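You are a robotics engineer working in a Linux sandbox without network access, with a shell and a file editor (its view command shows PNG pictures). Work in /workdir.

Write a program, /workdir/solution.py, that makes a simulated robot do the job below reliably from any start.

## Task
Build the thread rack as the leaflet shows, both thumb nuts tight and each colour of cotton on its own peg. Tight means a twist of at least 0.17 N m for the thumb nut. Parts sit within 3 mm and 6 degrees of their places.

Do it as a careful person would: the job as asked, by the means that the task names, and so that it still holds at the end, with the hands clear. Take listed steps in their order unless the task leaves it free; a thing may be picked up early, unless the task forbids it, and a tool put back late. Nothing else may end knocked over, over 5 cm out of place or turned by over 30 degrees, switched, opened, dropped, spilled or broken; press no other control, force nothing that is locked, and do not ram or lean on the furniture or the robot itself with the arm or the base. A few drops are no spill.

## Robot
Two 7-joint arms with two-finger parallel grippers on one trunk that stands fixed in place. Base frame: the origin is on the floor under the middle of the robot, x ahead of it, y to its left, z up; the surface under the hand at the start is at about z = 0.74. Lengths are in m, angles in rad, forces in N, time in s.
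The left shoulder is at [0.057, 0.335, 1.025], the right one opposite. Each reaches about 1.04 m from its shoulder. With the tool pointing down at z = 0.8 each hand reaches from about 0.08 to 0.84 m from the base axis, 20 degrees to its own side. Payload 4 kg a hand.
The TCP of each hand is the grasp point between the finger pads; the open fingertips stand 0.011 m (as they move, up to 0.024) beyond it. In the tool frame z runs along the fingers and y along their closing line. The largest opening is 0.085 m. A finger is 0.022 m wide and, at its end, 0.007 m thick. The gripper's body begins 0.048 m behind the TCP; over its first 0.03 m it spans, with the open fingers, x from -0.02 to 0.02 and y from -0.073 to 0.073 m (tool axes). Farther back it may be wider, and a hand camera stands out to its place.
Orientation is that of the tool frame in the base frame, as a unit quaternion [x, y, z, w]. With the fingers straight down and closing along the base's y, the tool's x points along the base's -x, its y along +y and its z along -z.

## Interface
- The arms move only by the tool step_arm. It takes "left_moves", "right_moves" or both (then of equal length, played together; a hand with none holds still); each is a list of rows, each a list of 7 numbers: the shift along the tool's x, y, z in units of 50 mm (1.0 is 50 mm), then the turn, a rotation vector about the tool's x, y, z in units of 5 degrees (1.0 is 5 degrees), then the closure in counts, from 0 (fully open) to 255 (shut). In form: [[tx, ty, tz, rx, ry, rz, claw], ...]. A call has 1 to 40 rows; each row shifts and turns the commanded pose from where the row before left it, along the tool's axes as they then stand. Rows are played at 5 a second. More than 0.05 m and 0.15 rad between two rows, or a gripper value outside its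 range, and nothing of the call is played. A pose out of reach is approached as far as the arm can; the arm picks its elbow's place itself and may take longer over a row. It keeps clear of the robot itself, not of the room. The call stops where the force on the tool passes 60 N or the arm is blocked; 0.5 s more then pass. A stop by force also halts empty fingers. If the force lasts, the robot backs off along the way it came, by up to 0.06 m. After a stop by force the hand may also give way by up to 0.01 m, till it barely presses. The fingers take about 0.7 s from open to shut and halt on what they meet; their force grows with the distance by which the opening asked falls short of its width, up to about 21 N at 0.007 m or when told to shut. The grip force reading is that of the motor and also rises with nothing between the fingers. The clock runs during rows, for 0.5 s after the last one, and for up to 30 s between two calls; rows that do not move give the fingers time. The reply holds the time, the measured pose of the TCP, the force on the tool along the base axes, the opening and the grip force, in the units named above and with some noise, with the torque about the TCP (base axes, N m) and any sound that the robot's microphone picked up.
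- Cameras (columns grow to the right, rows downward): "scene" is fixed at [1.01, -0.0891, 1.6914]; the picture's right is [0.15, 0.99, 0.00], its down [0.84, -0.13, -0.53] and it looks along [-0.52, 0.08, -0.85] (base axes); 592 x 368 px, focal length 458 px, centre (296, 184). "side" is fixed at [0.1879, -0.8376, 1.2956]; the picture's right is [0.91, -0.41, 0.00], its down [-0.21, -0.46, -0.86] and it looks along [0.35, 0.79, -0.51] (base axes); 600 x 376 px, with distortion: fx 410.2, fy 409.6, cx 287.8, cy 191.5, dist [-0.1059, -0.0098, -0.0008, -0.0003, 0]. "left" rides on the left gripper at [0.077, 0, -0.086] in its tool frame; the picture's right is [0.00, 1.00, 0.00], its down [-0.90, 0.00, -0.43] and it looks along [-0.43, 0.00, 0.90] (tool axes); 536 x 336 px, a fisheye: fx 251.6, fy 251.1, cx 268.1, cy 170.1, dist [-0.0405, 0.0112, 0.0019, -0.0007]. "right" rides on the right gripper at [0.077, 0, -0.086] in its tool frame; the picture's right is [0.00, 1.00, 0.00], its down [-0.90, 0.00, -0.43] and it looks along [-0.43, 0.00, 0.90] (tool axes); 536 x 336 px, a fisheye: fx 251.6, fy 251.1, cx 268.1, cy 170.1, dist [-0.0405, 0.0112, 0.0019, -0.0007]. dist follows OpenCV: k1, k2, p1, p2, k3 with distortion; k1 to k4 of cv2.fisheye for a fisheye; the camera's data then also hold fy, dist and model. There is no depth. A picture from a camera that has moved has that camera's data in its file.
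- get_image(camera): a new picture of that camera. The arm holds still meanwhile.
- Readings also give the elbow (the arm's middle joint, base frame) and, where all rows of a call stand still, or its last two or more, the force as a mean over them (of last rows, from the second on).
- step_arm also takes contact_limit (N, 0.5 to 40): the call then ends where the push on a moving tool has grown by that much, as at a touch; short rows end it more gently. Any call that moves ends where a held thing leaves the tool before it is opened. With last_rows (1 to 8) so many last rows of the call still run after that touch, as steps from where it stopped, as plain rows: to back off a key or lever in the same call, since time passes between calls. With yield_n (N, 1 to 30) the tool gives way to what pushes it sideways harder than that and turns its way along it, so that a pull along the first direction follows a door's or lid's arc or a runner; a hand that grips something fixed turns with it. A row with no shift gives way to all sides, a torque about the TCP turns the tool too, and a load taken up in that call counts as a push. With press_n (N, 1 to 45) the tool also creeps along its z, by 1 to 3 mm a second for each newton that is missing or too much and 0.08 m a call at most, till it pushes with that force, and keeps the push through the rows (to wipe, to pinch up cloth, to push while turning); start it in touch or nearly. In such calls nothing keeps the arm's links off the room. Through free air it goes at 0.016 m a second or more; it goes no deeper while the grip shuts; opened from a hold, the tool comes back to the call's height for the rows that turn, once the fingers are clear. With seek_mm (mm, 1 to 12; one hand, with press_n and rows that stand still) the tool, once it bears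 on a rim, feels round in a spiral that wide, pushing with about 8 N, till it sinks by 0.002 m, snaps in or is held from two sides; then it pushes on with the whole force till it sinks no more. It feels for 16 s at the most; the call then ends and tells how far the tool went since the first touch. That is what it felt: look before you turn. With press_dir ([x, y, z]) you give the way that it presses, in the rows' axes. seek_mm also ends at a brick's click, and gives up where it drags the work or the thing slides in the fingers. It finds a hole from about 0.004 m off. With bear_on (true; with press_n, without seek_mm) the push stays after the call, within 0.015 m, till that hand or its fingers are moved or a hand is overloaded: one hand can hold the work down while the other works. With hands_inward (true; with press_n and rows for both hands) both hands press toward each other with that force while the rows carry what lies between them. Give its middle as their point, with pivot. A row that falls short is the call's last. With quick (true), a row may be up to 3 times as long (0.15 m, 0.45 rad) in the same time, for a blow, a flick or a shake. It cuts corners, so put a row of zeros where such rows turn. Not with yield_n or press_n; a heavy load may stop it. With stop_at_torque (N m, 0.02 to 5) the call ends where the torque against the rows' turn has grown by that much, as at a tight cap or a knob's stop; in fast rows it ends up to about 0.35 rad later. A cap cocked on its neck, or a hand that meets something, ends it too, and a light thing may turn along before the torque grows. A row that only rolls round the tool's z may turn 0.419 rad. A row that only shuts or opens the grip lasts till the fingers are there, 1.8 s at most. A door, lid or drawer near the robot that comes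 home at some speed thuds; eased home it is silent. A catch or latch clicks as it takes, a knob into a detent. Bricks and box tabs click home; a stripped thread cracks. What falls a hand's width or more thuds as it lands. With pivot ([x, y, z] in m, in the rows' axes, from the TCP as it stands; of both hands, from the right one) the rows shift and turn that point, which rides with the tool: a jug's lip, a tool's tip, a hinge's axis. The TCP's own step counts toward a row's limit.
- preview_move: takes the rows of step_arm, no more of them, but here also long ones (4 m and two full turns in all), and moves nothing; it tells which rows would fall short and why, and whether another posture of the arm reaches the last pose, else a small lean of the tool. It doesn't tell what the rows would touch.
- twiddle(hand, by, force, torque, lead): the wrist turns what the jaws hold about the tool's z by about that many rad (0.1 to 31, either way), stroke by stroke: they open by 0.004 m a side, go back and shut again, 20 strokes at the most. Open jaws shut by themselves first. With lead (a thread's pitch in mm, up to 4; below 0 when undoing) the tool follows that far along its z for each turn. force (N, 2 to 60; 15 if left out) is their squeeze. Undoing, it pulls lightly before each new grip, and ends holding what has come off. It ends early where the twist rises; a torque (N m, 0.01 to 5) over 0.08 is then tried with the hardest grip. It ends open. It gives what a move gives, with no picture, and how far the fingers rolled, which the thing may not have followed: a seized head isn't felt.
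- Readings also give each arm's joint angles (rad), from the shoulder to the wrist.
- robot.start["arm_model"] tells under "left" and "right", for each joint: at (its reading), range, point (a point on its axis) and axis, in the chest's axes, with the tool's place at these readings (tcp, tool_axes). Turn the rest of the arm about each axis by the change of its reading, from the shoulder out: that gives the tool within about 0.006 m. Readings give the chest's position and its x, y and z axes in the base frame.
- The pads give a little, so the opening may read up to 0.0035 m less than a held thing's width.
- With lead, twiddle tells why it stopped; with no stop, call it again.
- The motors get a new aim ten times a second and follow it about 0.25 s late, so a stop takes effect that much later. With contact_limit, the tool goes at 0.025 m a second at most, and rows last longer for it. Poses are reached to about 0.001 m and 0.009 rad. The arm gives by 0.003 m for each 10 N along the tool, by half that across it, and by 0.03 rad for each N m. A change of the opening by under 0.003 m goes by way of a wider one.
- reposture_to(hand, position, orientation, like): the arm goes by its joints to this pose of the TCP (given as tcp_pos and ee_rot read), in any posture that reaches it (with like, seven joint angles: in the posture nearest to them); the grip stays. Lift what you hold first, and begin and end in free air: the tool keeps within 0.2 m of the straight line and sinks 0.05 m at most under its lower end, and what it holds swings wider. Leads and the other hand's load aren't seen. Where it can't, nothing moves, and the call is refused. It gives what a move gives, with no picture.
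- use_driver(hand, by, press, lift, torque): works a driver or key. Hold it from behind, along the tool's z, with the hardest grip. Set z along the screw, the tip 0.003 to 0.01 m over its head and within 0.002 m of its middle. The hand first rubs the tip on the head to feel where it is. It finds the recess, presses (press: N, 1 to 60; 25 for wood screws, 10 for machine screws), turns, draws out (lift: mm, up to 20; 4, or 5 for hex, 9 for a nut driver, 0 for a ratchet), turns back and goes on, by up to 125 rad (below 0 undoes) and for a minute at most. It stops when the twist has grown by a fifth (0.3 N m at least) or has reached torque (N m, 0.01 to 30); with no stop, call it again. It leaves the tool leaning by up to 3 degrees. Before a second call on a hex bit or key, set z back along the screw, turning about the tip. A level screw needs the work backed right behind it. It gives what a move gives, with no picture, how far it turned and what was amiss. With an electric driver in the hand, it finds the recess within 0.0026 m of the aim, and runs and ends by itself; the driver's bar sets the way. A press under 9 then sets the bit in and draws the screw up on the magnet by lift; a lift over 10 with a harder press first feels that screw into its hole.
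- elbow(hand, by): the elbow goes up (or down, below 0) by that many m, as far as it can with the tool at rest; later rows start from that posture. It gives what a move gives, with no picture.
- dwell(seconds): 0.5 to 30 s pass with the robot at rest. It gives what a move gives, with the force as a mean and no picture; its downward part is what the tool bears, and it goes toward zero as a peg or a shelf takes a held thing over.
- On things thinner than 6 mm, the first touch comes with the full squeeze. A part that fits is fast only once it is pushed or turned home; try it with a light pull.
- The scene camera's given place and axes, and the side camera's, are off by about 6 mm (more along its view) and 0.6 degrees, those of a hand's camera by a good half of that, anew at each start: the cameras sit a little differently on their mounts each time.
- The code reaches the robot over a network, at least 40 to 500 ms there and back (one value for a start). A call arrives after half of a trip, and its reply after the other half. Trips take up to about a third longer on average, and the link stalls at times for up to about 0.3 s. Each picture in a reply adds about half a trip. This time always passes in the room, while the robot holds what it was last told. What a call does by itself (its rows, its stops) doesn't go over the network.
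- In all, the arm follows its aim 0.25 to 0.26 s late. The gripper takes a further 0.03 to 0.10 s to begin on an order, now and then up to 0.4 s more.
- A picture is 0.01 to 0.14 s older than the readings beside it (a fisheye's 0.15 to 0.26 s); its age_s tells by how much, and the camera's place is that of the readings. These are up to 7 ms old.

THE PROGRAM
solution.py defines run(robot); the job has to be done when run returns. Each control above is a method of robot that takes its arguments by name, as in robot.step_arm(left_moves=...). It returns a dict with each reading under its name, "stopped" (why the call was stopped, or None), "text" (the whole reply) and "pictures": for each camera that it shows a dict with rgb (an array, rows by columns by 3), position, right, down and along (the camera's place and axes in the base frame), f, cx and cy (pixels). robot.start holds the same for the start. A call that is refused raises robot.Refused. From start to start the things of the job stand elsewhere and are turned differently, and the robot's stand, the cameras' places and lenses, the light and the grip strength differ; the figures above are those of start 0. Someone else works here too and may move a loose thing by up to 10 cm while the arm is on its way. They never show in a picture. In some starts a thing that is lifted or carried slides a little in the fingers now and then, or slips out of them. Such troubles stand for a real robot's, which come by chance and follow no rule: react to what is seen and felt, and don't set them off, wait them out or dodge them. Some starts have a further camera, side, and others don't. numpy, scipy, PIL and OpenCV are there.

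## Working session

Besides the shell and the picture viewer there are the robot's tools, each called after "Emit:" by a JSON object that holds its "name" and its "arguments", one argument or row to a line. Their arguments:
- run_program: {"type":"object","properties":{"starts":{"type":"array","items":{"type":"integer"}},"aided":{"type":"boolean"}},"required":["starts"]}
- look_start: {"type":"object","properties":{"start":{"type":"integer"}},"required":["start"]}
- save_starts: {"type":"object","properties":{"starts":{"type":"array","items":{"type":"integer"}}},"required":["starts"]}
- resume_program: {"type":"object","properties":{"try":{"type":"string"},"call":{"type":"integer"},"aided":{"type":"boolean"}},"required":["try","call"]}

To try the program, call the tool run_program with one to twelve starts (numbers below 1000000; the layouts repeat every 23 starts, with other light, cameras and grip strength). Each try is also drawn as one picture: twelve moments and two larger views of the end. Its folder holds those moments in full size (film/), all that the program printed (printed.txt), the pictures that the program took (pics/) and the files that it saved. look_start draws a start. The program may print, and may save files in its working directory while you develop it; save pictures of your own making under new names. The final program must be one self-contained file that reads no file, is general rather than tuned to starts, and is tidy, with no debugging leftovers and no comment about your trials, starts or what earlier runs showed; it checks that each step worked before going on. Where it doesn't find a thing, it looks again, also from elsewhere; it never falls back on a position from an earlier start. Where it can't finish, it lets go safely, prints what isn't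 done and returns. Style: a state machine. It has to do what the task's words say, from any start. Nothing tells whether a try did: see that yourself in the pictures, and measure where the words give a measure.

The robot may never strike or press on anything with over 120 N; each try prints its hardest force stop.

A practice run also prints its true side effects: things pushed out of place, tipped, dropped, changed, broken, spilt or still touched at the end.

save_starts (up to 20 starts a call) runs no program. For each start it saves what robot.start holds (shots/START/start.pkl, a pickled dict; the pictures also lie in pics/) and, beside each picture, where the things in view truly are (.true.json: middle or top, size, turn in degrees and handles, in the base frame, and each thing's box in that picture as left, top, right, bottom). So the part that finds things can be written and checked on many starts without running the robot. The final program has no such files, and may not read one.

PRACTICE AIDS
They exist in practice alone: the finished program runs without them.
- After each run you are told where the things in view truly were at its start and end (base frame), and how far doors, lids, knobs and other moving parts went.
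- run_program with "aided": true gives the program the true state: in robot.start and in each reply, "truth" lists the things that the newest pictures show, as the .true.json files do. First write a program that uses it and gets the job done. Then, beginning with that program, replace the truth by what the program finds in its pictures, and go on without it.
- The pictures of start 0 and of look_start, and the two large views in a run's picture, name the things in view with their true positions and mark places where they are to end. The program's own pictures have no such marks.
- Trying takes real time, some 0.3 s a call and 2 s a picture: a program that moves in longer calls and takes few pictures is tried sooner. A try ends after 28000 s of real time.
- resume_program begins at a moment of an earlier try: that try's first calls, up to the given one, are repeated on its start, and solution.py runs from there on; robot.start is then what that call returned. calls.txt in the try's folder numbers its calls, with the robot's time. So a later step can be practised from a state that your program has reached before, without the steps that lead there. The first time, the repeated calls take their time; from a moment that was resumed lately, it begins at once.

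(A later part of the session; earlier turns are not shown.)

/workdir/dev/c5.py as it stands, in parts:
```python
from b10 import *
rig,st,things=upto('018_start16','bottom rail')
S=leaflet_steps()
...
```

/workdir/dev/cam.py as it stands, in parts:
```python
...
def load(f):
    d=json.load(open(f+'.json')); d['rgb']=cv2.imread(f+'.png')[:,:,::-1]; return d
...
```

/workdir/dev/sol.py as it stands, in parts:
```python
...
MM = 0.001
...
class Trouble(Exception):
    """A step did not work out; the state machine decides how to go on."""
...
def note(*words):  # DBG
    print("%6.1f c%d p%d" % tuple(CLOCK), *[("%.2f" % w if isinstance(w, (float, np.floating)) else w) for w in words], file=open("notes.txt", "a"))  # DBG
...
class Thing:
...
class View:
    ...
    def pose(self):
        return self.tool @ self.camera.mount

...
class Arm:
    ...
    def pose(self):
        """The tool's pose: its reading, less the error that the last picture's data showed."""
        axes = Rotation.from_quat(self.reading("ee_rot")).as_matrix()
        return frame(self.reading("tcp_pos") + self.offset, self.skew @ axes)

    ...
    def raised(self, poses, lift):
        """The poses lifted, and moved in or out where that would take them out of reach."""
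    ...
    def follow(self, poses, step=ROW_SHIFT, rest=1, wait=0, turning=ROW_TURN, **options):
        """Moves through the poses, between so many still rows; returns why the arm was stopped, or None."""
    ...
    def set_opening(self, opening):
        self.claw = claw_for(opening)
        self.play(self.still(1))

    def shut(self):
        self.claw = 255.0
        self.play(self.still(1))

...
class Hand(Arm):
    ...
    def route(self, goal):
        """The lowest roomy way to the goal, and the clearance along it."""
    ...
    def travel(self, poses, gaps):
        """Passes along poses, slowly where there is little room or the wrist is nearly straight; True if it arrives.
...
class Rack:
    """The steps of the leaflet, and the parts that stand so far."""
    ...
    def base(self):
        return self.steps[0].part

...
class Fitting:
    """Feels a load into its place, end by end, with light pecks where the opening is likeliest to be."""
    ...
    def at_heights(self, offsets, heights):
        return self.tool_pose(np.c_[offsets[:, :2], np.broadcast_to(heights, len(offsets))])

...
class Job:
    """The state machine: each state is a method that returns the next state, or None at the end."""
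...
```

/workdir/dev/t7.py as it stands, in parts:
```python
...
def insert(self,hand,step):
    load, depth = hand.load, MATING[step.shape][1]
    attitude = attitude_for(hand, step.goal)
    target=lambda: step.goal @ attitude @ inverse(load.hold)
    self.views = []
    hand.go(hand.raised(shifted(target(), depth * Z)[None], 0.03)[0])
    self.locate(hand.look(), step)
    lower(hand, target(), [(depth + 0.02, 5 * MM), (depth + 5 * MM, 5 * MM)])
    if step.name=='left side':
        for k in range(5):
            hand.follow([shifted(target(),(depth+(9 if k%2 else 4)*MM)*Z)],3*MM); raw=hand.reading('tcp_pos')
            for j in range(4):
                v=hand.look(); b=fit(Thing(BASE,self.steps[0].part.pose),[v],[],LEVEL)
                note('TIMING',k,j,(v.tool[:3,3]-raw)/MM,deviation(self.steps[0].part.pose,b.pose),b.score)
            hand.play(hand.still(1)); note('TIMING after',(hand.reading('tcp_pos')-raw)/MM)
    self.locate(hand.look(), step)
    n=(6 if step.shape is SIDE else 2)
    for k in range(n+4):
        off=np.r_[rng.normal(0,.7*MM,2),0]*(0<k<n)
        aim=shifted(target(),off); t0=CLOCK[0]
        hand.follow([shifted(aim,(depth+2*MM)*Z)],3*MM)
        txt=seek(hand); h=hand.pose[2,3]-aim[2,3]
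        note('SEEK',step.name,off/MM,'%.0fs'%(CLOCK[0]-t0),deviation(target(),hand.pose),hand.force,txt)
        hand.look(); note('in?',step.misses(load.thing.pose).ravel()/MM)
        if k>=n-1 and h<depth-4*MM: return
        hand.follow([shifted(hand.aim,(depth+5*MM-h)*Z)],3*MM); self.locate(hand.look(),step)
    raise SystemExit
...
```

```bash
cd /workdir; cat src/50_motion.py; cat dev/logwrap.py | head -80
```

```text
# ---------------------------------------------------------------- moving among things

LIFTS = np.arange(14) * 0.025
ROOM = 0.04
MAST = rod(-66, 0, (700, 1700), 80)
REFUGES = ((1.35, 0.36, 0, 0), (1.1, 0.75, 0.1, 1.2), (0.5, 0.7, 0.1, 1.1), (0.5, 0.5, 0.05, 0.5), (-0.3, 0.55, 0.05, 0.5))
GAZES = orientations((0, 0.3, 0.6, 0.9, 1.2), 12, 12)


def cheapest_levels(toll):
    """For each station the level of the cheapest way that climbs at the first and comes down at the last."""
    total, choices = np.cumsum(toll[0]), []
    for station in toll[1:]:
        options = np.array([np.r_[np.inf, total[:-1]] + 0.4, total, np.r_[total[1:], np.inf] + 0.4])
        choices.append(options.argmin(axis=0) - 1)
        total = options.min(axis=0) + station
    levels = [np.argmin(total + np.cumsum(toll[-1]) - toll[-1])]
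    for choice in choices[::-1]:
        levels.append(levels[-1] + choice[levels[-1]])
    return levels[::-1]


class Load:
    """A thing between the fingers; its hold is its pose in the tool's axes."""

    # How far the hold may be off: across the pads, along their closing line, and upward.
    FIRM = (1.0, 0.6, 0.06), (0.008, 0.002, 0.008)
    SLID = (1.0, 0.6, 8), (0.008, 0.002, 0.008)
    SWUNG = (0.5, 0.6, 6), (0.015, 0.2, 0.015)

    def __init__(self, thing, jaws, hold, upward):
        self.thing, self.jaws, self.hold, self.anchor = thing, jaws, hold, hold
        self.origin, self.upward, self.best = thing.pose, upward, 0.55

    @property
    def grips(self):
        return Grips(inverse(self.hold)[None], self.jaws[None], np.zeros(1))

    def below(self, tool):
        """Where the thing would be if it had fallen from the tool at this pose, as high as it was taken from."""
        pose = tool @ self.hold
        if np.linalg.norm((pose - self.origin)[:2, 3]) < 0.02:
            return Thing(self.thing.shape, self.origin)
        return Thing(self.thing.shape, shifted(pose, (self.origin - pose)[2, 3] * Z))

    def fitted(self, view, others, hold, upward, freedom, reaches):
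        trial = Thing(self.thing.shape, view.tool @ hold)
        axes = frame_zx(0 * Z, upward * [1, 0, 1], np.cross(Y, upward))
        return fit(trial, [view], others, leeway(*freedom, view.tool @ axes, trial.centre), reaches)

    def slid(self, view, others, firm):
        """The thing as the picture shows it if it has plainly slid down or, being long, swung; else None."""
        shape, upward = self.thing.shape, view.tool[2, :3]
        long, down = shape.size > 0.05, -unit(upward * [1, 0, 1])
        slides = [(0, 0)] if long else []
        if firm.score < 0.8 * self.best and shape is not NUT:
            slides = itertools.product(np.arange(-4, 25, 4) * MM, (0, -0.15, 0.15) if long else (0,))
        trials = [self.fitted(view, others, frame(drop * down) @ turn(pitch * Y) @ self.anchor, upward,
                              self.SWUNG if long else self.SLID, (6, 3, 2)) for drop, pitch in slides]
        best = max((trial for trial in trials if trial.seen > 20 and (long or gap(trial.pose, firm.pose)[0] > 4 * MM)),
                   key=lambda trial: trial.score, default=firm)
        note("hold", self.thing, "firm", firm.score, firm.seen, deviation(view.tool @ self.anchor, firm.pose, view.tool, shape), "SLID" if best.score > max(firm.score + (0.08 if long else 0.1), 0.3) else "loose", best.score, best.seen, deviation(view.tool @ self.anchor, best.pose, view.tool, shape))  # DBG
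        return best if best.score > max(firm.score + (0.08 if long else 0.1), 0.3) else None

    def measure(self, view, others):
        """Brings the hold up to date by a picture."""
        firm = self.fitted(view, others, self.anchor, self.upward, self.FIRM, (4, 2))
        slid = self.slid(view, others, firm)
        if slid:
            self.anchor = inverse(view.tool) @ slid.pose
        if slid or firm.score > 0.6 * self.best:
            seen = slid or firm
            self.hold, self.best = inverse(view.tool) @ seen.pose, max(self.best, seen.score)
        self.thing.pose = view.tool @ self.hold
        view.load = Solids([solid.moved(self.hold) for solid in self.thing.shape.solids])


class Hand(Arm):
    """An arm with its camera and its load, which keeps clear of what has been found."""

    def __init__(self, rig, name):
        super().__init__(rig, name)
        self.camera, self.side, self.load = Camera(), np.sign(self.shoulder[1]), None

    @property
    def other(self):
        return next(hand for hand in self.rig.hands if hand is not self)

    def look(self):
        view = View(self.rig.picture(self.name), self.camera, self.opening)
        self.adopt(view.tool)
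        if self.load:
            self.load.measure(view, self.rig.things)
        return view

    def obstacles(self, *without):
        trunk = [MAST, *(rod(*hand.shoulder[:2] / MM, (600, 1100), 130) for hand in self.rig.hands)]
        return Solids([solid for thing in self.rig.things if thing not in without for solid in thing.solids] + trunk)

    def body(self, opening, hold=None, shape=None):
        """Balls, in the tool's axes, for the hand and what it holds."""
        balls = hand_balls(int(round(np.clip(opening, 0, FULL_OPENING) / MM)))
        if hold is None:
            return balls
        return np.vstack([balls, np.c_[apply(hold, shape.balls[:, :3]), shape.balls[:, 3]]])

    def own_body(self):
        if self.load:
            return self.body(self.opening, self.load.hold, self.load.thing.shape)
        return self.body((1 - self.claw / 255) * FULL_OPENING)

    def clearance(self, poses, body, obstacles):
        """For each pose the least gap to an obstacle, and the height of the lowest point over the floor."""
        _, _, _, elbow, wrist = self.posture(poses)
        forearm = wrist[:, None] + np.linspace(0, 1, 5)[:, None] * (elbow - wrist)[:, None]
        centres = np.concatenate([body[:, :3] @ poses[:, :3, :3].transpose(0, 2, 1) + poses[:, None, :3, 3], forearm], 1)
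        radii = np.broadcast_to(np.r_[body[:, 3], [0.06] * 5], centres.shape[:2])
        gaps = obstacles.distance(np.c_[centres.reshape(-1, 3), radii.ravel()], ROOM).reshape(radii.shape)
        return gaps.min(axis=1), (centres[..., 2] - radii).min(axis=1) - self.rig.floor

    def route(self, goal):
        """The lowest roomy way to the goal, and the clearance along it."""
        sweep = self.sweep(self.aim, goal)
        poses = np.stack([self.raised(sweep, lift) for lift in LIFTS], axis=1)
        gaps, height = self.clearance(poses.reshape(-1, 4, 4), self.own_body(), self.obstacles())
        gaps = np.minimum(gaps, height)
        toll = (1 + 40 * (1 - gaps / ROOM) ** 4 + 1000 * (gaps < 0) + 4 * np.clip(1 - height / 0.08, 0, 1)
                + 100 * np.isinf(self.strain(poses.reshape(-1, 4, 4)))).reshape(poses.shape[:2])
        levels = cheapest_levels(toll)
        cells = ([(0, level) for level in range(levels[0])] + list(enumerate(levels))
                 + [(len(sweep) - 1, level) for level in range(levels[-1])[::-1]])
        stations, levels = np.array(cells).T
        gaps = gaps.reshape(toll.shape)[stations, levels]
        if gaps.min() < min(gaps[0], gaps[-1], 0) - 2 * MM:
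            raise Blocked(f"there is no free way for the {self.name} hand")
        return poses[stations, levels], gaps

    def travel(self, poses, gaps):
        """Passes along poses, slowly where there is little room or the wrist is nearly straight; True if it arrives.

        The elbow tends to swing aside and down as the tool leans, so it is seen to on the way.
        """
        pace = np.clip(ndimage.minimum_filter1d(self.posture(poses)[1], 3) / 0.6, 0.5, 1)
        steps = pace * np.clip(1.2 * gaps, 0.012, ROW_SHIFT)
        leaning = np.cumsum(np.linalg.norm(np.diff(poses[:, :3, 2], axis=0, prepend=self.aim[None, :3, 2]), axis=1))
        for part in np.split(np.arange(len(poses)), 1 + np.flatnonzero(np.diff(leaning // 0.45))):
            self.straighten(0.1)
            stopped = self.follow(poses[part], steps[part], turning=pace[part] * ROW_TURN)
            if stopped not in (None, SHORT) or self.is_pressing:
                self.follow(self.raised(self.pose[None], 0.03), 0.012)
                raise Trouble(f"the {self.name} hand was stopped on its way: {stopped or 'it touches something'}")
            if stopped:
                break
        return self.is_at(poses[-1])

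    def go(self, goal):
        """Goes over and round things to a pose in free air; it makes sure of its place before it comes near them."""
        for remedy in (self.straighten, self.start_afresh, self.straighten, None):
            poses, gaps = self.route(goal)
            stage = 1 + max(np.flatnonzero(gaps > 0.85 * ROOM), default=0)
            legs = (slice(1, stage), slice(stage, None)) if 4 < stage < len(poses) else (slice(1, None),)
            gaps = ndimage.minimum_filter1d(gaps, 3)
            if all(self.travel(poses[leg], gaps[leg]) for leg in legs):
                return
            note("not there", self.name, deviation(goal, self.pose), self.reading("joint angles"))  # DBG
            if remedy:
                remedy()
        raise Blocked(f"the {self.name} hand did not reach its goal")

    def rise(self, height):
        if self.aim[2, 3] < height - 0.01:
            self.follow(self.raised(self.aim[None], height - self.aim[2, 3]), 0.03)

    def start_afresh(self):
        """Rises clear of everything and takes the usual posture, in the first stance that the joints can swing to."""
        height = self.berth[2, 3] + 0.1 * bool(self.load)
        note("afresh", self.name, self.reading("joint angles"))  # DBG
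        self.rise(height)
        if abs(self.roll) > 2.7:
            self.follow([self.aim @ turn(-0.8 * np.sign(self.roll) * Z)])
            self.rise(height)
        if self.pose[2, 3] < height - 0.12:
            return
        for bearing, distance, above, pitch in REFUGES:
            with contextlib.suppress(Trouble):
                self.reposture(self.stance(bearing * self.side, distance, height + above, pitch))
                return

    def straighten(self, allowed=0.015):
        """Brings the elbow back up where it has drifted aside."""
        sunk = self.posture(self.pose[None])[3][0, 2] - self.reading("elbow")[2]
        if sunk > allowed:
            self.special("elbow", by=min(float(sunk), 0.3))
            note("elbow", self.name, sunk, self.posture(self.pose[None])[3][0, 2] - self.reading("elbow")[2], self.reading("joint angles"))  # DBG

    def stance(self, bearing, distance, height, pitch=0.0):
        """A pose by the tool's bearing and distance from the shoulder, with the camera on the far side."""
        out = heading(bearing)
        position = self.shoulder * [1, 1, 0] + distance * out + height * Z
        return frame_zx(position, np.sin(pitch) * out - np.cos(pitch) * Z, out + Z)

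    @property
    def berth(self):
        """The pose out to the side in which the arm leaves the table to the other one."""
        return self.stance(1.35 * self.side, 0.36, 1.15)

    @property
    def is_parked(self):
        return self.is_at(self.berth, 0.02, 0.1)

    def untwist(self):
        if self.is_twisted:
            self.start_afresh()

    def park(self):
        if not self.is_parked:
            self.untwist()
            self.go(self.berth)

    def get_ready(self):
        """Sends the other hand out of the way, and sees to its own posture."""
        self.other.park()
        self.untwist()

    def effort(self, poses):
        """About how many seconds it takes to get to each pose."""
        roll = np.abs(self.posture(poses)[2] - self.posture(self.aim[None])[2])
        lean = np.linalg.norm(poses[:, :3, 2] - self.aim[:3, 2], axis=1)
        return np.maximum(np.linalg.norm(poses[:, :3, 3] - self.aim[:3, 3], axis=1) / 0.2, np.hypot(roll, lean) / 0.7)

    def viewpoints(self, point, distance, flattest=1.0):
        """Poses that aim the camera at the point from this distance, and what they cost the arm."""
        cameras = GAZES @ self.camera.mount
        poses = GAZES.copy()
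        poses[:, :3, 3] = point - distance * cameras[:, :3, 2] - cameras[:, :3, 3]
        slant = np.arccos(-cameras[:, 2, 2])
        cost = self.strain(poses)
        usable = (slant <= flattest) & (cost < 1.5)
        return poses[usable], cost[usable]

    def first_free(self, poses, cost, margin=0.025):
        """The cheapest of the poses at which the hand has room, or None."""
        order, body, obstacles = np.argsort(cost), self.own_body(), self.obstacles()
        for first in range(0, len(order), 40):
            batch = poses[order[first:first + 40]]
            gaps, height = self.clearance(batch, body, obstacles)
            free = np.flatnonzero((gaps >= margin) & (height > 0.06))
            if len(free):
                return batch[free[0]]
        return None

    def outlook(self, point, distance, earlier=(), **slants):
        """A free pose that shows the point: near at hand, from above, and unlike the earlier ones."""
        for farther in (1, 1.2, 1.5, 2):
            poses, cost = self.viewpoints(point, farther * distance, **slants)
            gaze = poses[:, :3, :3] @ self.camera.mount[:3, 2]
            cost = cost + 0.12 * self.effort(poses) + 2 * (1 + gaze[:, 2])
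            for pose in earlier:
                cost += 3 * np.exp(-np.linalg.norm(gaze - pose[:3, :3] @ self.camera.mount[:3, 2], axis=1) / 0.4)
                cost += np.exp(-np.linalg.norm(poses[:, :3, 0] - pose[:3, 0], axis=1) / 0.8)
            pose = self.first_free(poses, cost)
            if pose is not None:
                return pose
        return None

    def handicap(self, point):
        """How awkward it is for this hand to look at the point."""
        poses, cost = self.viewpoints(point, 0.32)
        return np.min(cost + 2 * (1 + poses[:, 2, :3] @ self.camera.mount[:3, 2]), initial=9) \
            + 0.3 * np.linalg.norm(point - self.shoulder)


class Rig:
    """The robot with its newest readings, and the things that have been found."""

    def __init__(self, robot):
        self.robot, self.reply, self.things = robot, robot.start, []
        self.floor, self.area, self.ground = TABLE, None, None
        self.attempt, self.shunned = [], []
        self.hands = [Hand(self, name) for name in ("left", "right")]

    def call(self, control, **arguments):
        try:
            self.reply = getattr(self.robot, control)(**arguments)
        except self.robot.Refused as refusal:
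            raise Trouble(f"{control} was refused: {refusal}") from None
        return self.reply

    def picture(self, camera):
        return self.robot.get_image(camera=camera)["pictures"][camera]

    def all(self, *shapes):
        return [thing for thing in self.things if thing.shape in shapes]


def snapshot(job, state):
    import pickle, io
    class P(pickle.Pickler):
        def persistent_id(self, o):
            if isinstance(o, Shape): return ('shape', o.name)
            if o is job.rig.robot: return ('robot', '')
            if isinstance(o, View): return ('view', '')
    b = io.BytesIO(); reply = job.rig.reply
    job.rig.reply = {k: v for k, v in reply.items() if k not in ('pictures', 'truth')}
    P(b).dump(job); job.rig.reply = reply
    with open('states.pkl', 'ab') as f: pickle.dump((CLOCK[1], state.__name__, job.step and job.step.name, b.getvalue()), f)
    import time
    note('==', state.__name__, job.step and job.step.name, 'cpu %.0f' % time.process_time())
Job.snapshot = snapshot


def restore(blob, robot):
    import pickle, io
    shapes = {s.name: s for s in globals().values() if isinstance(s, Shape)}
    class U(pickle.Unpickler):
        def persistent_load(self, pid): return shapes[pid[1]] if pid[0] == 'shape' else robot if pid[0] == 'robot' else None
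        def find_class(self, module, name):
            return globals()[name] if name in globals() and isinstance(globals()[name], type) and not module.startswith(('numpy', 'scipy')) else super().find_class(module, name)
    job = U(io.BytesIO(blob)).load(); job.views = []; job.rack.views = []
    if hasattr(job.rig.ground, 'points'): job.rig.ground = np.c_[job.rig.ground.points, np.full(len(job.rig.ground.points), TABLE)]
    for h in job.rig.hands: h.side = np.sign(h.shoulder[1])
    return job


_run = run
def run(robot):
    import pickle, time, sys, types
    if __name__ not in sys.modules or getattr(sys.modules[__name__], 'Job', None) is not Job:
        m = types.ModuleType(__name__); m.__dict__.update(globals()); sys.modules[__name__] = m
    began = time.time()
    class Cap(BaseException): pass
    class Spy:
        Refused = robot.Refused
        start = robot.start
        def __getattr__(self, name):
            def call(**kw):
                t = time.time(); CLOCK[1] += 1
                if CLOCK[0] > CAP or t - began > REAL: raise Cap()
                try:
                    r = getattr(robot, name)(**kw)
                except robot.Refused as e:
                    pickle.dump((name, kw, {'refused': str(e)}, 0), f); f.flush()
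                    raise
                CLOCK[0] = r.get('time_s', CLOCK[0]); CLOCK[2] += name == 'get_image'
                pickle.dump((name, kw, r, time.time() - t), f); f.flush()
                return r
            return call
    with open('log.pkl', 'wb') as f:
        pickle.dump(('start', {}, robot.start, 0), f)
        try:
            if 'RESUME' in globals():
                job = restore(RESUME[1], Spy()); job.rig.reply = {**job.rig.reply, **robot.start}
                job.run(getattr(job, RESUME[0]))
            else:
                job = Job(Spy()); job.rack.steps = [s for s in job.rack.steps if not any(k in s.name for k in SKIP)]; job.run()
        except Cap:
            print('CAP', CLOCK)
        note('real', time.time() - began, 'began', time.strftime('%H:%M:%S', time.gmtime(began)))
```

```bash
cd /workdir; cat src/65_steps.py | head -80; sed -n 95,211p src/40_arm.py
```

```text
# ---------------------------------------------------------------- the leaflet's steps

@dataclass
class Joint:
    """How a kind of part meets the rack, in millimetres of the rack's axes.

    Its ends go in one after the other; each is aimed by its inset toward the part's middle,
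    and goes in where it misses its opening by less than its window.
    """
    ends: np.ndarray
    depth: float
    windows: tuple = ((1.1, 1.1), (1.1, 1.1))
    insets: tuple = (0, 0)


NUT_TRAVEL = 6.5 * MM
ONE_END, TWO_ENDS = np.zeros((1, 3)), np.array([-SLOT_X * X, SLOT_X * X])
JOINTS = {SIDE: Joint(np.array([-90 * Y, 90 * Y]), SLOT_TOP - SLOT_FLOOR, ((0.55, 4), (4, 0.8)), (3, 0.5)),
          RAIL: Joint(TWO_ENDS, DOWEL), REEL: Joint(ONE_END, PEG_TOP - RAIL_TOP),
          BAR: Joint(TWO_ENDS, STUD_TOP - POST_TOP), NUT: Joint(ONE_END, STUD_TOP - POST_TOP - BAR_TOP)}


@dataclass(eq=False)
class Step:
    """One part of the rack: it goes to a point (millimetres) of the part below, or midway between two."""
    name: str
    shape: Shape
    below: tuple = ()
    point: tuple = (0, 0, 0)
    colour: str = ""
    part: Thing = None
    seat: np.ndarray = None
    done: bool = False
    failures: int = 0
    stops: int = 0
    inspect_first: bool = False

    @property
    def goal(self):
        poses = [step.part.pose @ frame(np.array(self.point) * MM) for step in self.below]
        if len(poses) == 1:
            return poses[0]
        left, right = (pose[:3, 3] for pose in poses)
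        return frame_zx((left + right) / 2, Z, right - left)

    def matched(self, pose):
        """The same placing of the part, with its axes as near to the goal's as its symmetry allows."""
        poses = pose @ self.shape.symmetries
        return poses[np.argmax(np.einsum("nij,ij->n", poses[:, :3, :3], self.goal[:3, :3]))]

    def misses(self, pose):
        """By how much each end of the part at this pose misses its place, in the goal's axes."""
        ends = JOINTS[self.shape].ends * MM
        return apply(inverse(self.goal) @ self.matched(pose), ends) - ends

    def is_met_by(self, pose):
        """Whether the part at this pose is in its place, or a nut on its thread.

        A part that has missed its opening stands high or well aside, so its height is judged most strictly.
        """
        misses = self.misses(pose)
        return (misses[:, 2].max() < 2.5 * MM + (self.shape is NUT) * (NUT_TRAVEL + 1.5 * MM)
                and np.linalg.norm(misses[:, :2], axis=1).max() < 4.5 * MM
                and tilt_of(self.matched(pose)) < (0.25 if self.shape in (RAIL, BAR) else 0.1))


def leaflet_steps():
    base = Step("base", BASE)
    sides = [Step(f"{name} side", SIDE, (base,), (x, 0, SLOT_FLOOR)) for name, x in (("left", -SLOT_X), ("right", SLOT_X))]
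    rails = [Step(f"{name} rail", RAIL, tuple(sides), (0, y, top)) for name, (y, top) in zip(("bottom", "middle", "top"), STEPS)]
    rows = (("white", "grey", "brown", "black"), ("green", "teal", "blue", "purple"), ("red", "orange", "yellow", "pink"))
    reels = [Step(f"{colour} reel", REEL, (rail,), (x, 0, RAIL_TOP), colour)
             for rail, colours in zip(rails[::-1], rows) for colour, x in zip(colours, PEGS)]
    bar = Step("tie bar", BAR, tuple(sides), (0, STUD_Y, POST_TOP))
    nuts = [Step(f"{side.name.split()[0]} thumb nut", NUT, (side,), (0, STUD_Y, POST_TOP + BAR_TOP)) for side in sides]
    rails[0].inspect_first = bar.inspect_first = True
    return [base, *sides, *rails, *reels, bar, *nuts]
        _, bend, roll, _, wrist = self.posture(pose[None])
        out = wrist[0] - self.shoulder
        swing = np.arctan2(out[1], out[0]) * np.sign(self.model["axis"][0][2])

        def miss(joints):
            error = inverse(pose) @ self.forward(joints)
            return np.r_[error[:3, 3], 0.3 * rotation_vector(error), joints[2]]

        return least_squares(miss, [swing, 0.5, 0, 1.3, 0, bend[0], self.roll_sign * roll[0]]).x

    def strain(self, poses):
        """What the poses cost the arm; infinite where it cannot take them."""
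        spare, bend, roll, _, _ = self.posture(poses)
        cost = (2 * np.exp(-np.abs(spare) / 0.02) + 4 * np.exp(-np.abs(spare) / 0.004) + np.exp((bend - 2.0) / 0.12)
                + 1.5 * np.exp(-bend / 0.2) + np.exp((np.abs(roll) - 2.7) / 0.3))
        return np.where((spare > 1.5 * MM) & (bend < 1.99) & (np.abs(roll) < 2.8), cost, np.inf)

    def polar(self, pose):
        """The wrist's bearing, distance and height from the shoulder, the tool's z as seen that way, and its roll."""
        out = pose[:3, 3] - self.tool * pose[:3, 2] - self.shoulder
        bearing = np.arctan2(out[1], out[0])
        seen = turn(-bearing * Z) @ pose
        roll = yaw_of(inverse(frame_zx(0 * Z, seen[:3, 2], np.cross(seen[:3, 2], Y))) @ seen)
        return np.array([bearing, np.hypot(out[0], out[1]), out[2], *seen[:3, 2], roll])

    def from_polar(self, polar):
        bearing, distance, height, *tool_z, roll = polar
        seen = frame_zx([distance, 0, height] + self.tool * unit(tool_z), tool_z, np.cross(tool_z, Y))
        return level_frame(self.shoulder, bearing) @ seen @ turn(roll * Z)

    def sweep(self, start, goal, spacing=0.025):
        """Poses on the way round the shoulder to the goal, rolling the way that the last joint allows."""
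        first, last = self.polar(start), self.polar(goal)
        for polar, pose in ((first, start), (last, goal)):
            roll = self.posture(pose[None])[2][0]
            polar[6] = roll + wrapped(polar[6] - roll) if abs(polar[6]) > 1.8 and abs(roll) > 1.8 else polar[6]
        if abs(first[6]) > 2.0 and gap(start, self.pose)[1] < 0.5:
            first[6] = self.roll + wrapped(first[6] - self.roll)
        change = np.abs(last - first)
        length = max(gap(start, goal)[0], 0.17 * (change[6] + change[0]), 0.2 * np.linalg.norm(change[3:6]))
        return np.array([self.from_polar(first + share * (last - first))
                         for share in np.linspace(0, 1, 2 + int(length / spacing))])

    def raised(self, poses, lift):
        """The poses lifted, and moved in or out where that would take them out of reach."""
        out = poses[:, :3, 3] - self.tool * poses[:, :3, 2] - self.shoulder
        length, distance = np.linalg.norm(out, axis=1), np.hypot(out[:, 0], out[:, 1])
        least, most = (np.sqrt(np.maximum(limit ** 2 - (out[:, 2] + lift) ** 2, 0.01))
                       for limit in (np.minimum(length, 0.3), np.maximum(length, self.upper + self.fore - 0.015)))
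        poses = poses.copy()
        poses[:, :2, 3] += out[:, :2] * (np.clip(distance, least, most) / distance - 1)[:, None]
        poses[:, 2, 3] += lift
        return poses

    # moves

    def rows(self, poses, step, turning):
        """Rows that pass along the poses at an even pace; step is a row's length, for all poses or for each."""
        poses = [self.aim, *poses]
        legs = np.array([gap(a, b) for a, b in zip(poses, poses[1:])])
        clock = np.r_[0, np.cumsum(np.maximum(legs[:, 0] / step, legs[:, 1] / turning) + 1e-6)]
        rows, at = [], self.aim
        for place in np.interp(np.linspace(0, clock[-1], 2 + int(clock[-1]))[1:], clock, np.arange(len(poses))):
            leg = min(int(place), len(legs) - 1)
            following = between(poses[leg], poses[leg + 1], place - leg)
            change = inverse(at) @ following
            rows.append([*(change[:3, 3] / 0.05).tolist(),
                         *(np.degrees(rotation_vector(change)) / 5).tolist(), self.claw])
            at = following
        return rows

    def still(self, count):
        return [[0.0] * 6 + [self.claw] for _ in range(count)]

    def play(self, rows, **options):
        """Plays rows; returns why the arm was stopped, or None."""
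        for first in range(0, len(rows), 40):
            reply = self.rig.call("step_arm", **{f"{self.name}_moves": rows[first:first + 40]}, **options)
            if reply["stopped"] or SHORT in reply["text"]:
                return reply["stopped"] or SHORT
        return None

    def follow(self, poses, step=ROW_SHIFT, rest=1, wait=0, turning=ROW_TURN, **options):
        """Moves through the poses, between so many still rows; returns why the arm was stopped, or None."""
        stopped = self.play(self.still(wait) + self.rows(poses, step, turning) + self.still(rest), **options)
        if not stopped and self.is_at(poses[-1]):
            self.aim = between(poses[-1], self.pose, 0.25)
        else:
            self.aim = poses[-1] if not stopped and self.is_pressing else self.pose
        return stopped

    @property
    def is_pressing(self):
        return np.linalg.norm(self.force) > 6

    def is_at(self, pose, distance=6 * MM, angle=0.04):
        return bool(np.all(np.array(gap(self.pose, pose)) < [distance, angle]))

    def set_opening(self, opening):
        self.claw = claw_for(opening)
        self.play(self.still(1))

    def shut(self):
        self.claw = 255.0
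        self.play(self.still(1))

    def special(self, control, **arguments):
        """A control that leaves the tool at a pose of its own choosing."""
        reply = self.rig.call(control, hand=self.name, **arguments)
        self.aim = self.pose
        return reply

    def reposture(self, pose):
        """Goes by the joints to the pose, with the elbow up."""
        self.special("reposture_to", position=(pose[:3, 3] - self.offset).tolist(),
                     orientation=Rotation.from_matrix(pose[:3, :3]).as_quat().tolist(),
                     like=self.elbow_up_joints(pose).tolist())
```

```bash
cd /workdir; cat > dev/t30.py <<'EOF'

# lab: lets chosen parts go in mid-carry, as a slip would
DROPS = None
_place = Job.place
def place(self):
    global DROPS, LUCK
    if DROPS is None:
        LUCK = np.random.default_rng(int(abs(self.rack.base.pose[0, 3] * 100)) + int(abs(self.rack.base.pose[1, 3] * 100)) * 100)
        DROPS = [LUCK.choice(group) for group in GROUPS]
        DROPS = [name for name in DROPS if self.rack.steps.index(self.step) + self.step.failures * 0.5 <= [s.name for s in self.rack.steps].index(name)]
    if self.step.name not in DROPS:
        return _place(self)
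    DROPS.remove(self.step.name)
    hand = self.move.hand
    fitting = Fitting(self.rack, hand, self.step)
    heights = fitting.depth + fitting.STROKE * np.arange(len(fitting.ends))
    poses, gaps = hand.route(hand.raised(fitting.at_heights(0 * fitting.ends, heights)[None], 0.03)[0])
    k = max(2, int(len(poses) * LUCK.uniform(0.15, 0.8)))
    hand.travel(poses[1:k], ndimage.minimum_filter1d(gaps, 3)[1:k])
    note("DROP", self.step.name, k, len(poses), Thing(hand.load.thing.shape, hand.pose @ hand.load.hold).centre / MM)
    hand.set_opening(hand.load.jaws[1] + 6 * MM)
    hand.follow(hand.raised(hand.pose[None], 0.06), 0.02)
    hand.shut()
    raise Trouble("LAB DROP")
Job.place = place
Rack.stands_high = lambda self, step: False
GROUPS = (("left side", "right side"), ("bottom rail", "middle rail", "top rail"), ("tie bar",))
EOF
python3 build.py dev/t30.py --log --cap=1700 --real=3000 --skip=reel,nut; mkdir -p /tmp/dryrun; cd /tmp/dryrun; cat /workdir/dev/dry.py | head -30
```

```text
# dry run of the job with the kinematic stand-in and no vision
from q16 import *
import io,contextlib
def dry(s,verbose=False):
    rig=setup(s); f=rig.robot; job=Job(f); job.rig=rig; job.rack.rig=rig
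    job.rack.steps[0].part=rig.all(BASE)[0]; job.rack.steps[0].part.placed=True; job.rack.steps[0].done=True
    pic=f.start['pictures']['left']
    def get_image(camera):
        P=f.P[camera]@MOUNT; f.r['time_s']+=.5
        return {'pictures':{camera:{**pic,'position':P[:3,3],'right':P[:3,0],'down':P[:3,1],'along':P[:3,2]}}}
    f.get_image=get_image; old=f.step_arm
    def step_arm(**kw):
        if kw.get('stop_at_torque',0)>=.2:
            for k in ('left_moves','right_moves'):
                if k in kw: kw[k]=kw[k][:3]
        r=old(**kw); r['stopped']=None; sol.CLOCK[0]=r['time_s']
        for h in rig.hands:
            w=26*MM if job.step and job.step.part and job.step.shape is NUT else job.move.jaws[0] if job.move and job.move.hand is h else 0
            if h.claw>claw_for(w): r[h.name+'_opening']=w-MM
            r[h.name+'_torque']=[0,0,0.3*(h.claw==255)]
        if 'stop_at_torque' in kw and kw['stop_at_torque']>=.2: r['stopped']='torque'
        if kw.get('contact_limit')==4 and job.step.shape is NUT and job.move.hand.load: r['stopped']='touch'
        return r
    f.step_arm=step_arm
    def nofit(thing,*a,**k): thing.score=.6; return thing
    sol.Fitting.feel_thread=lambda s,o:None; sol.fit=nofit; job.snapshot=lambda st:None
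    job.take_stock=lambda *a,**k:None
    job.rack.steps[-1].failures=0
    b=io.StringIO()
    with contextlib.redirect_stdout(sys.stdout if verbose else b): job.run(job.choose)
```

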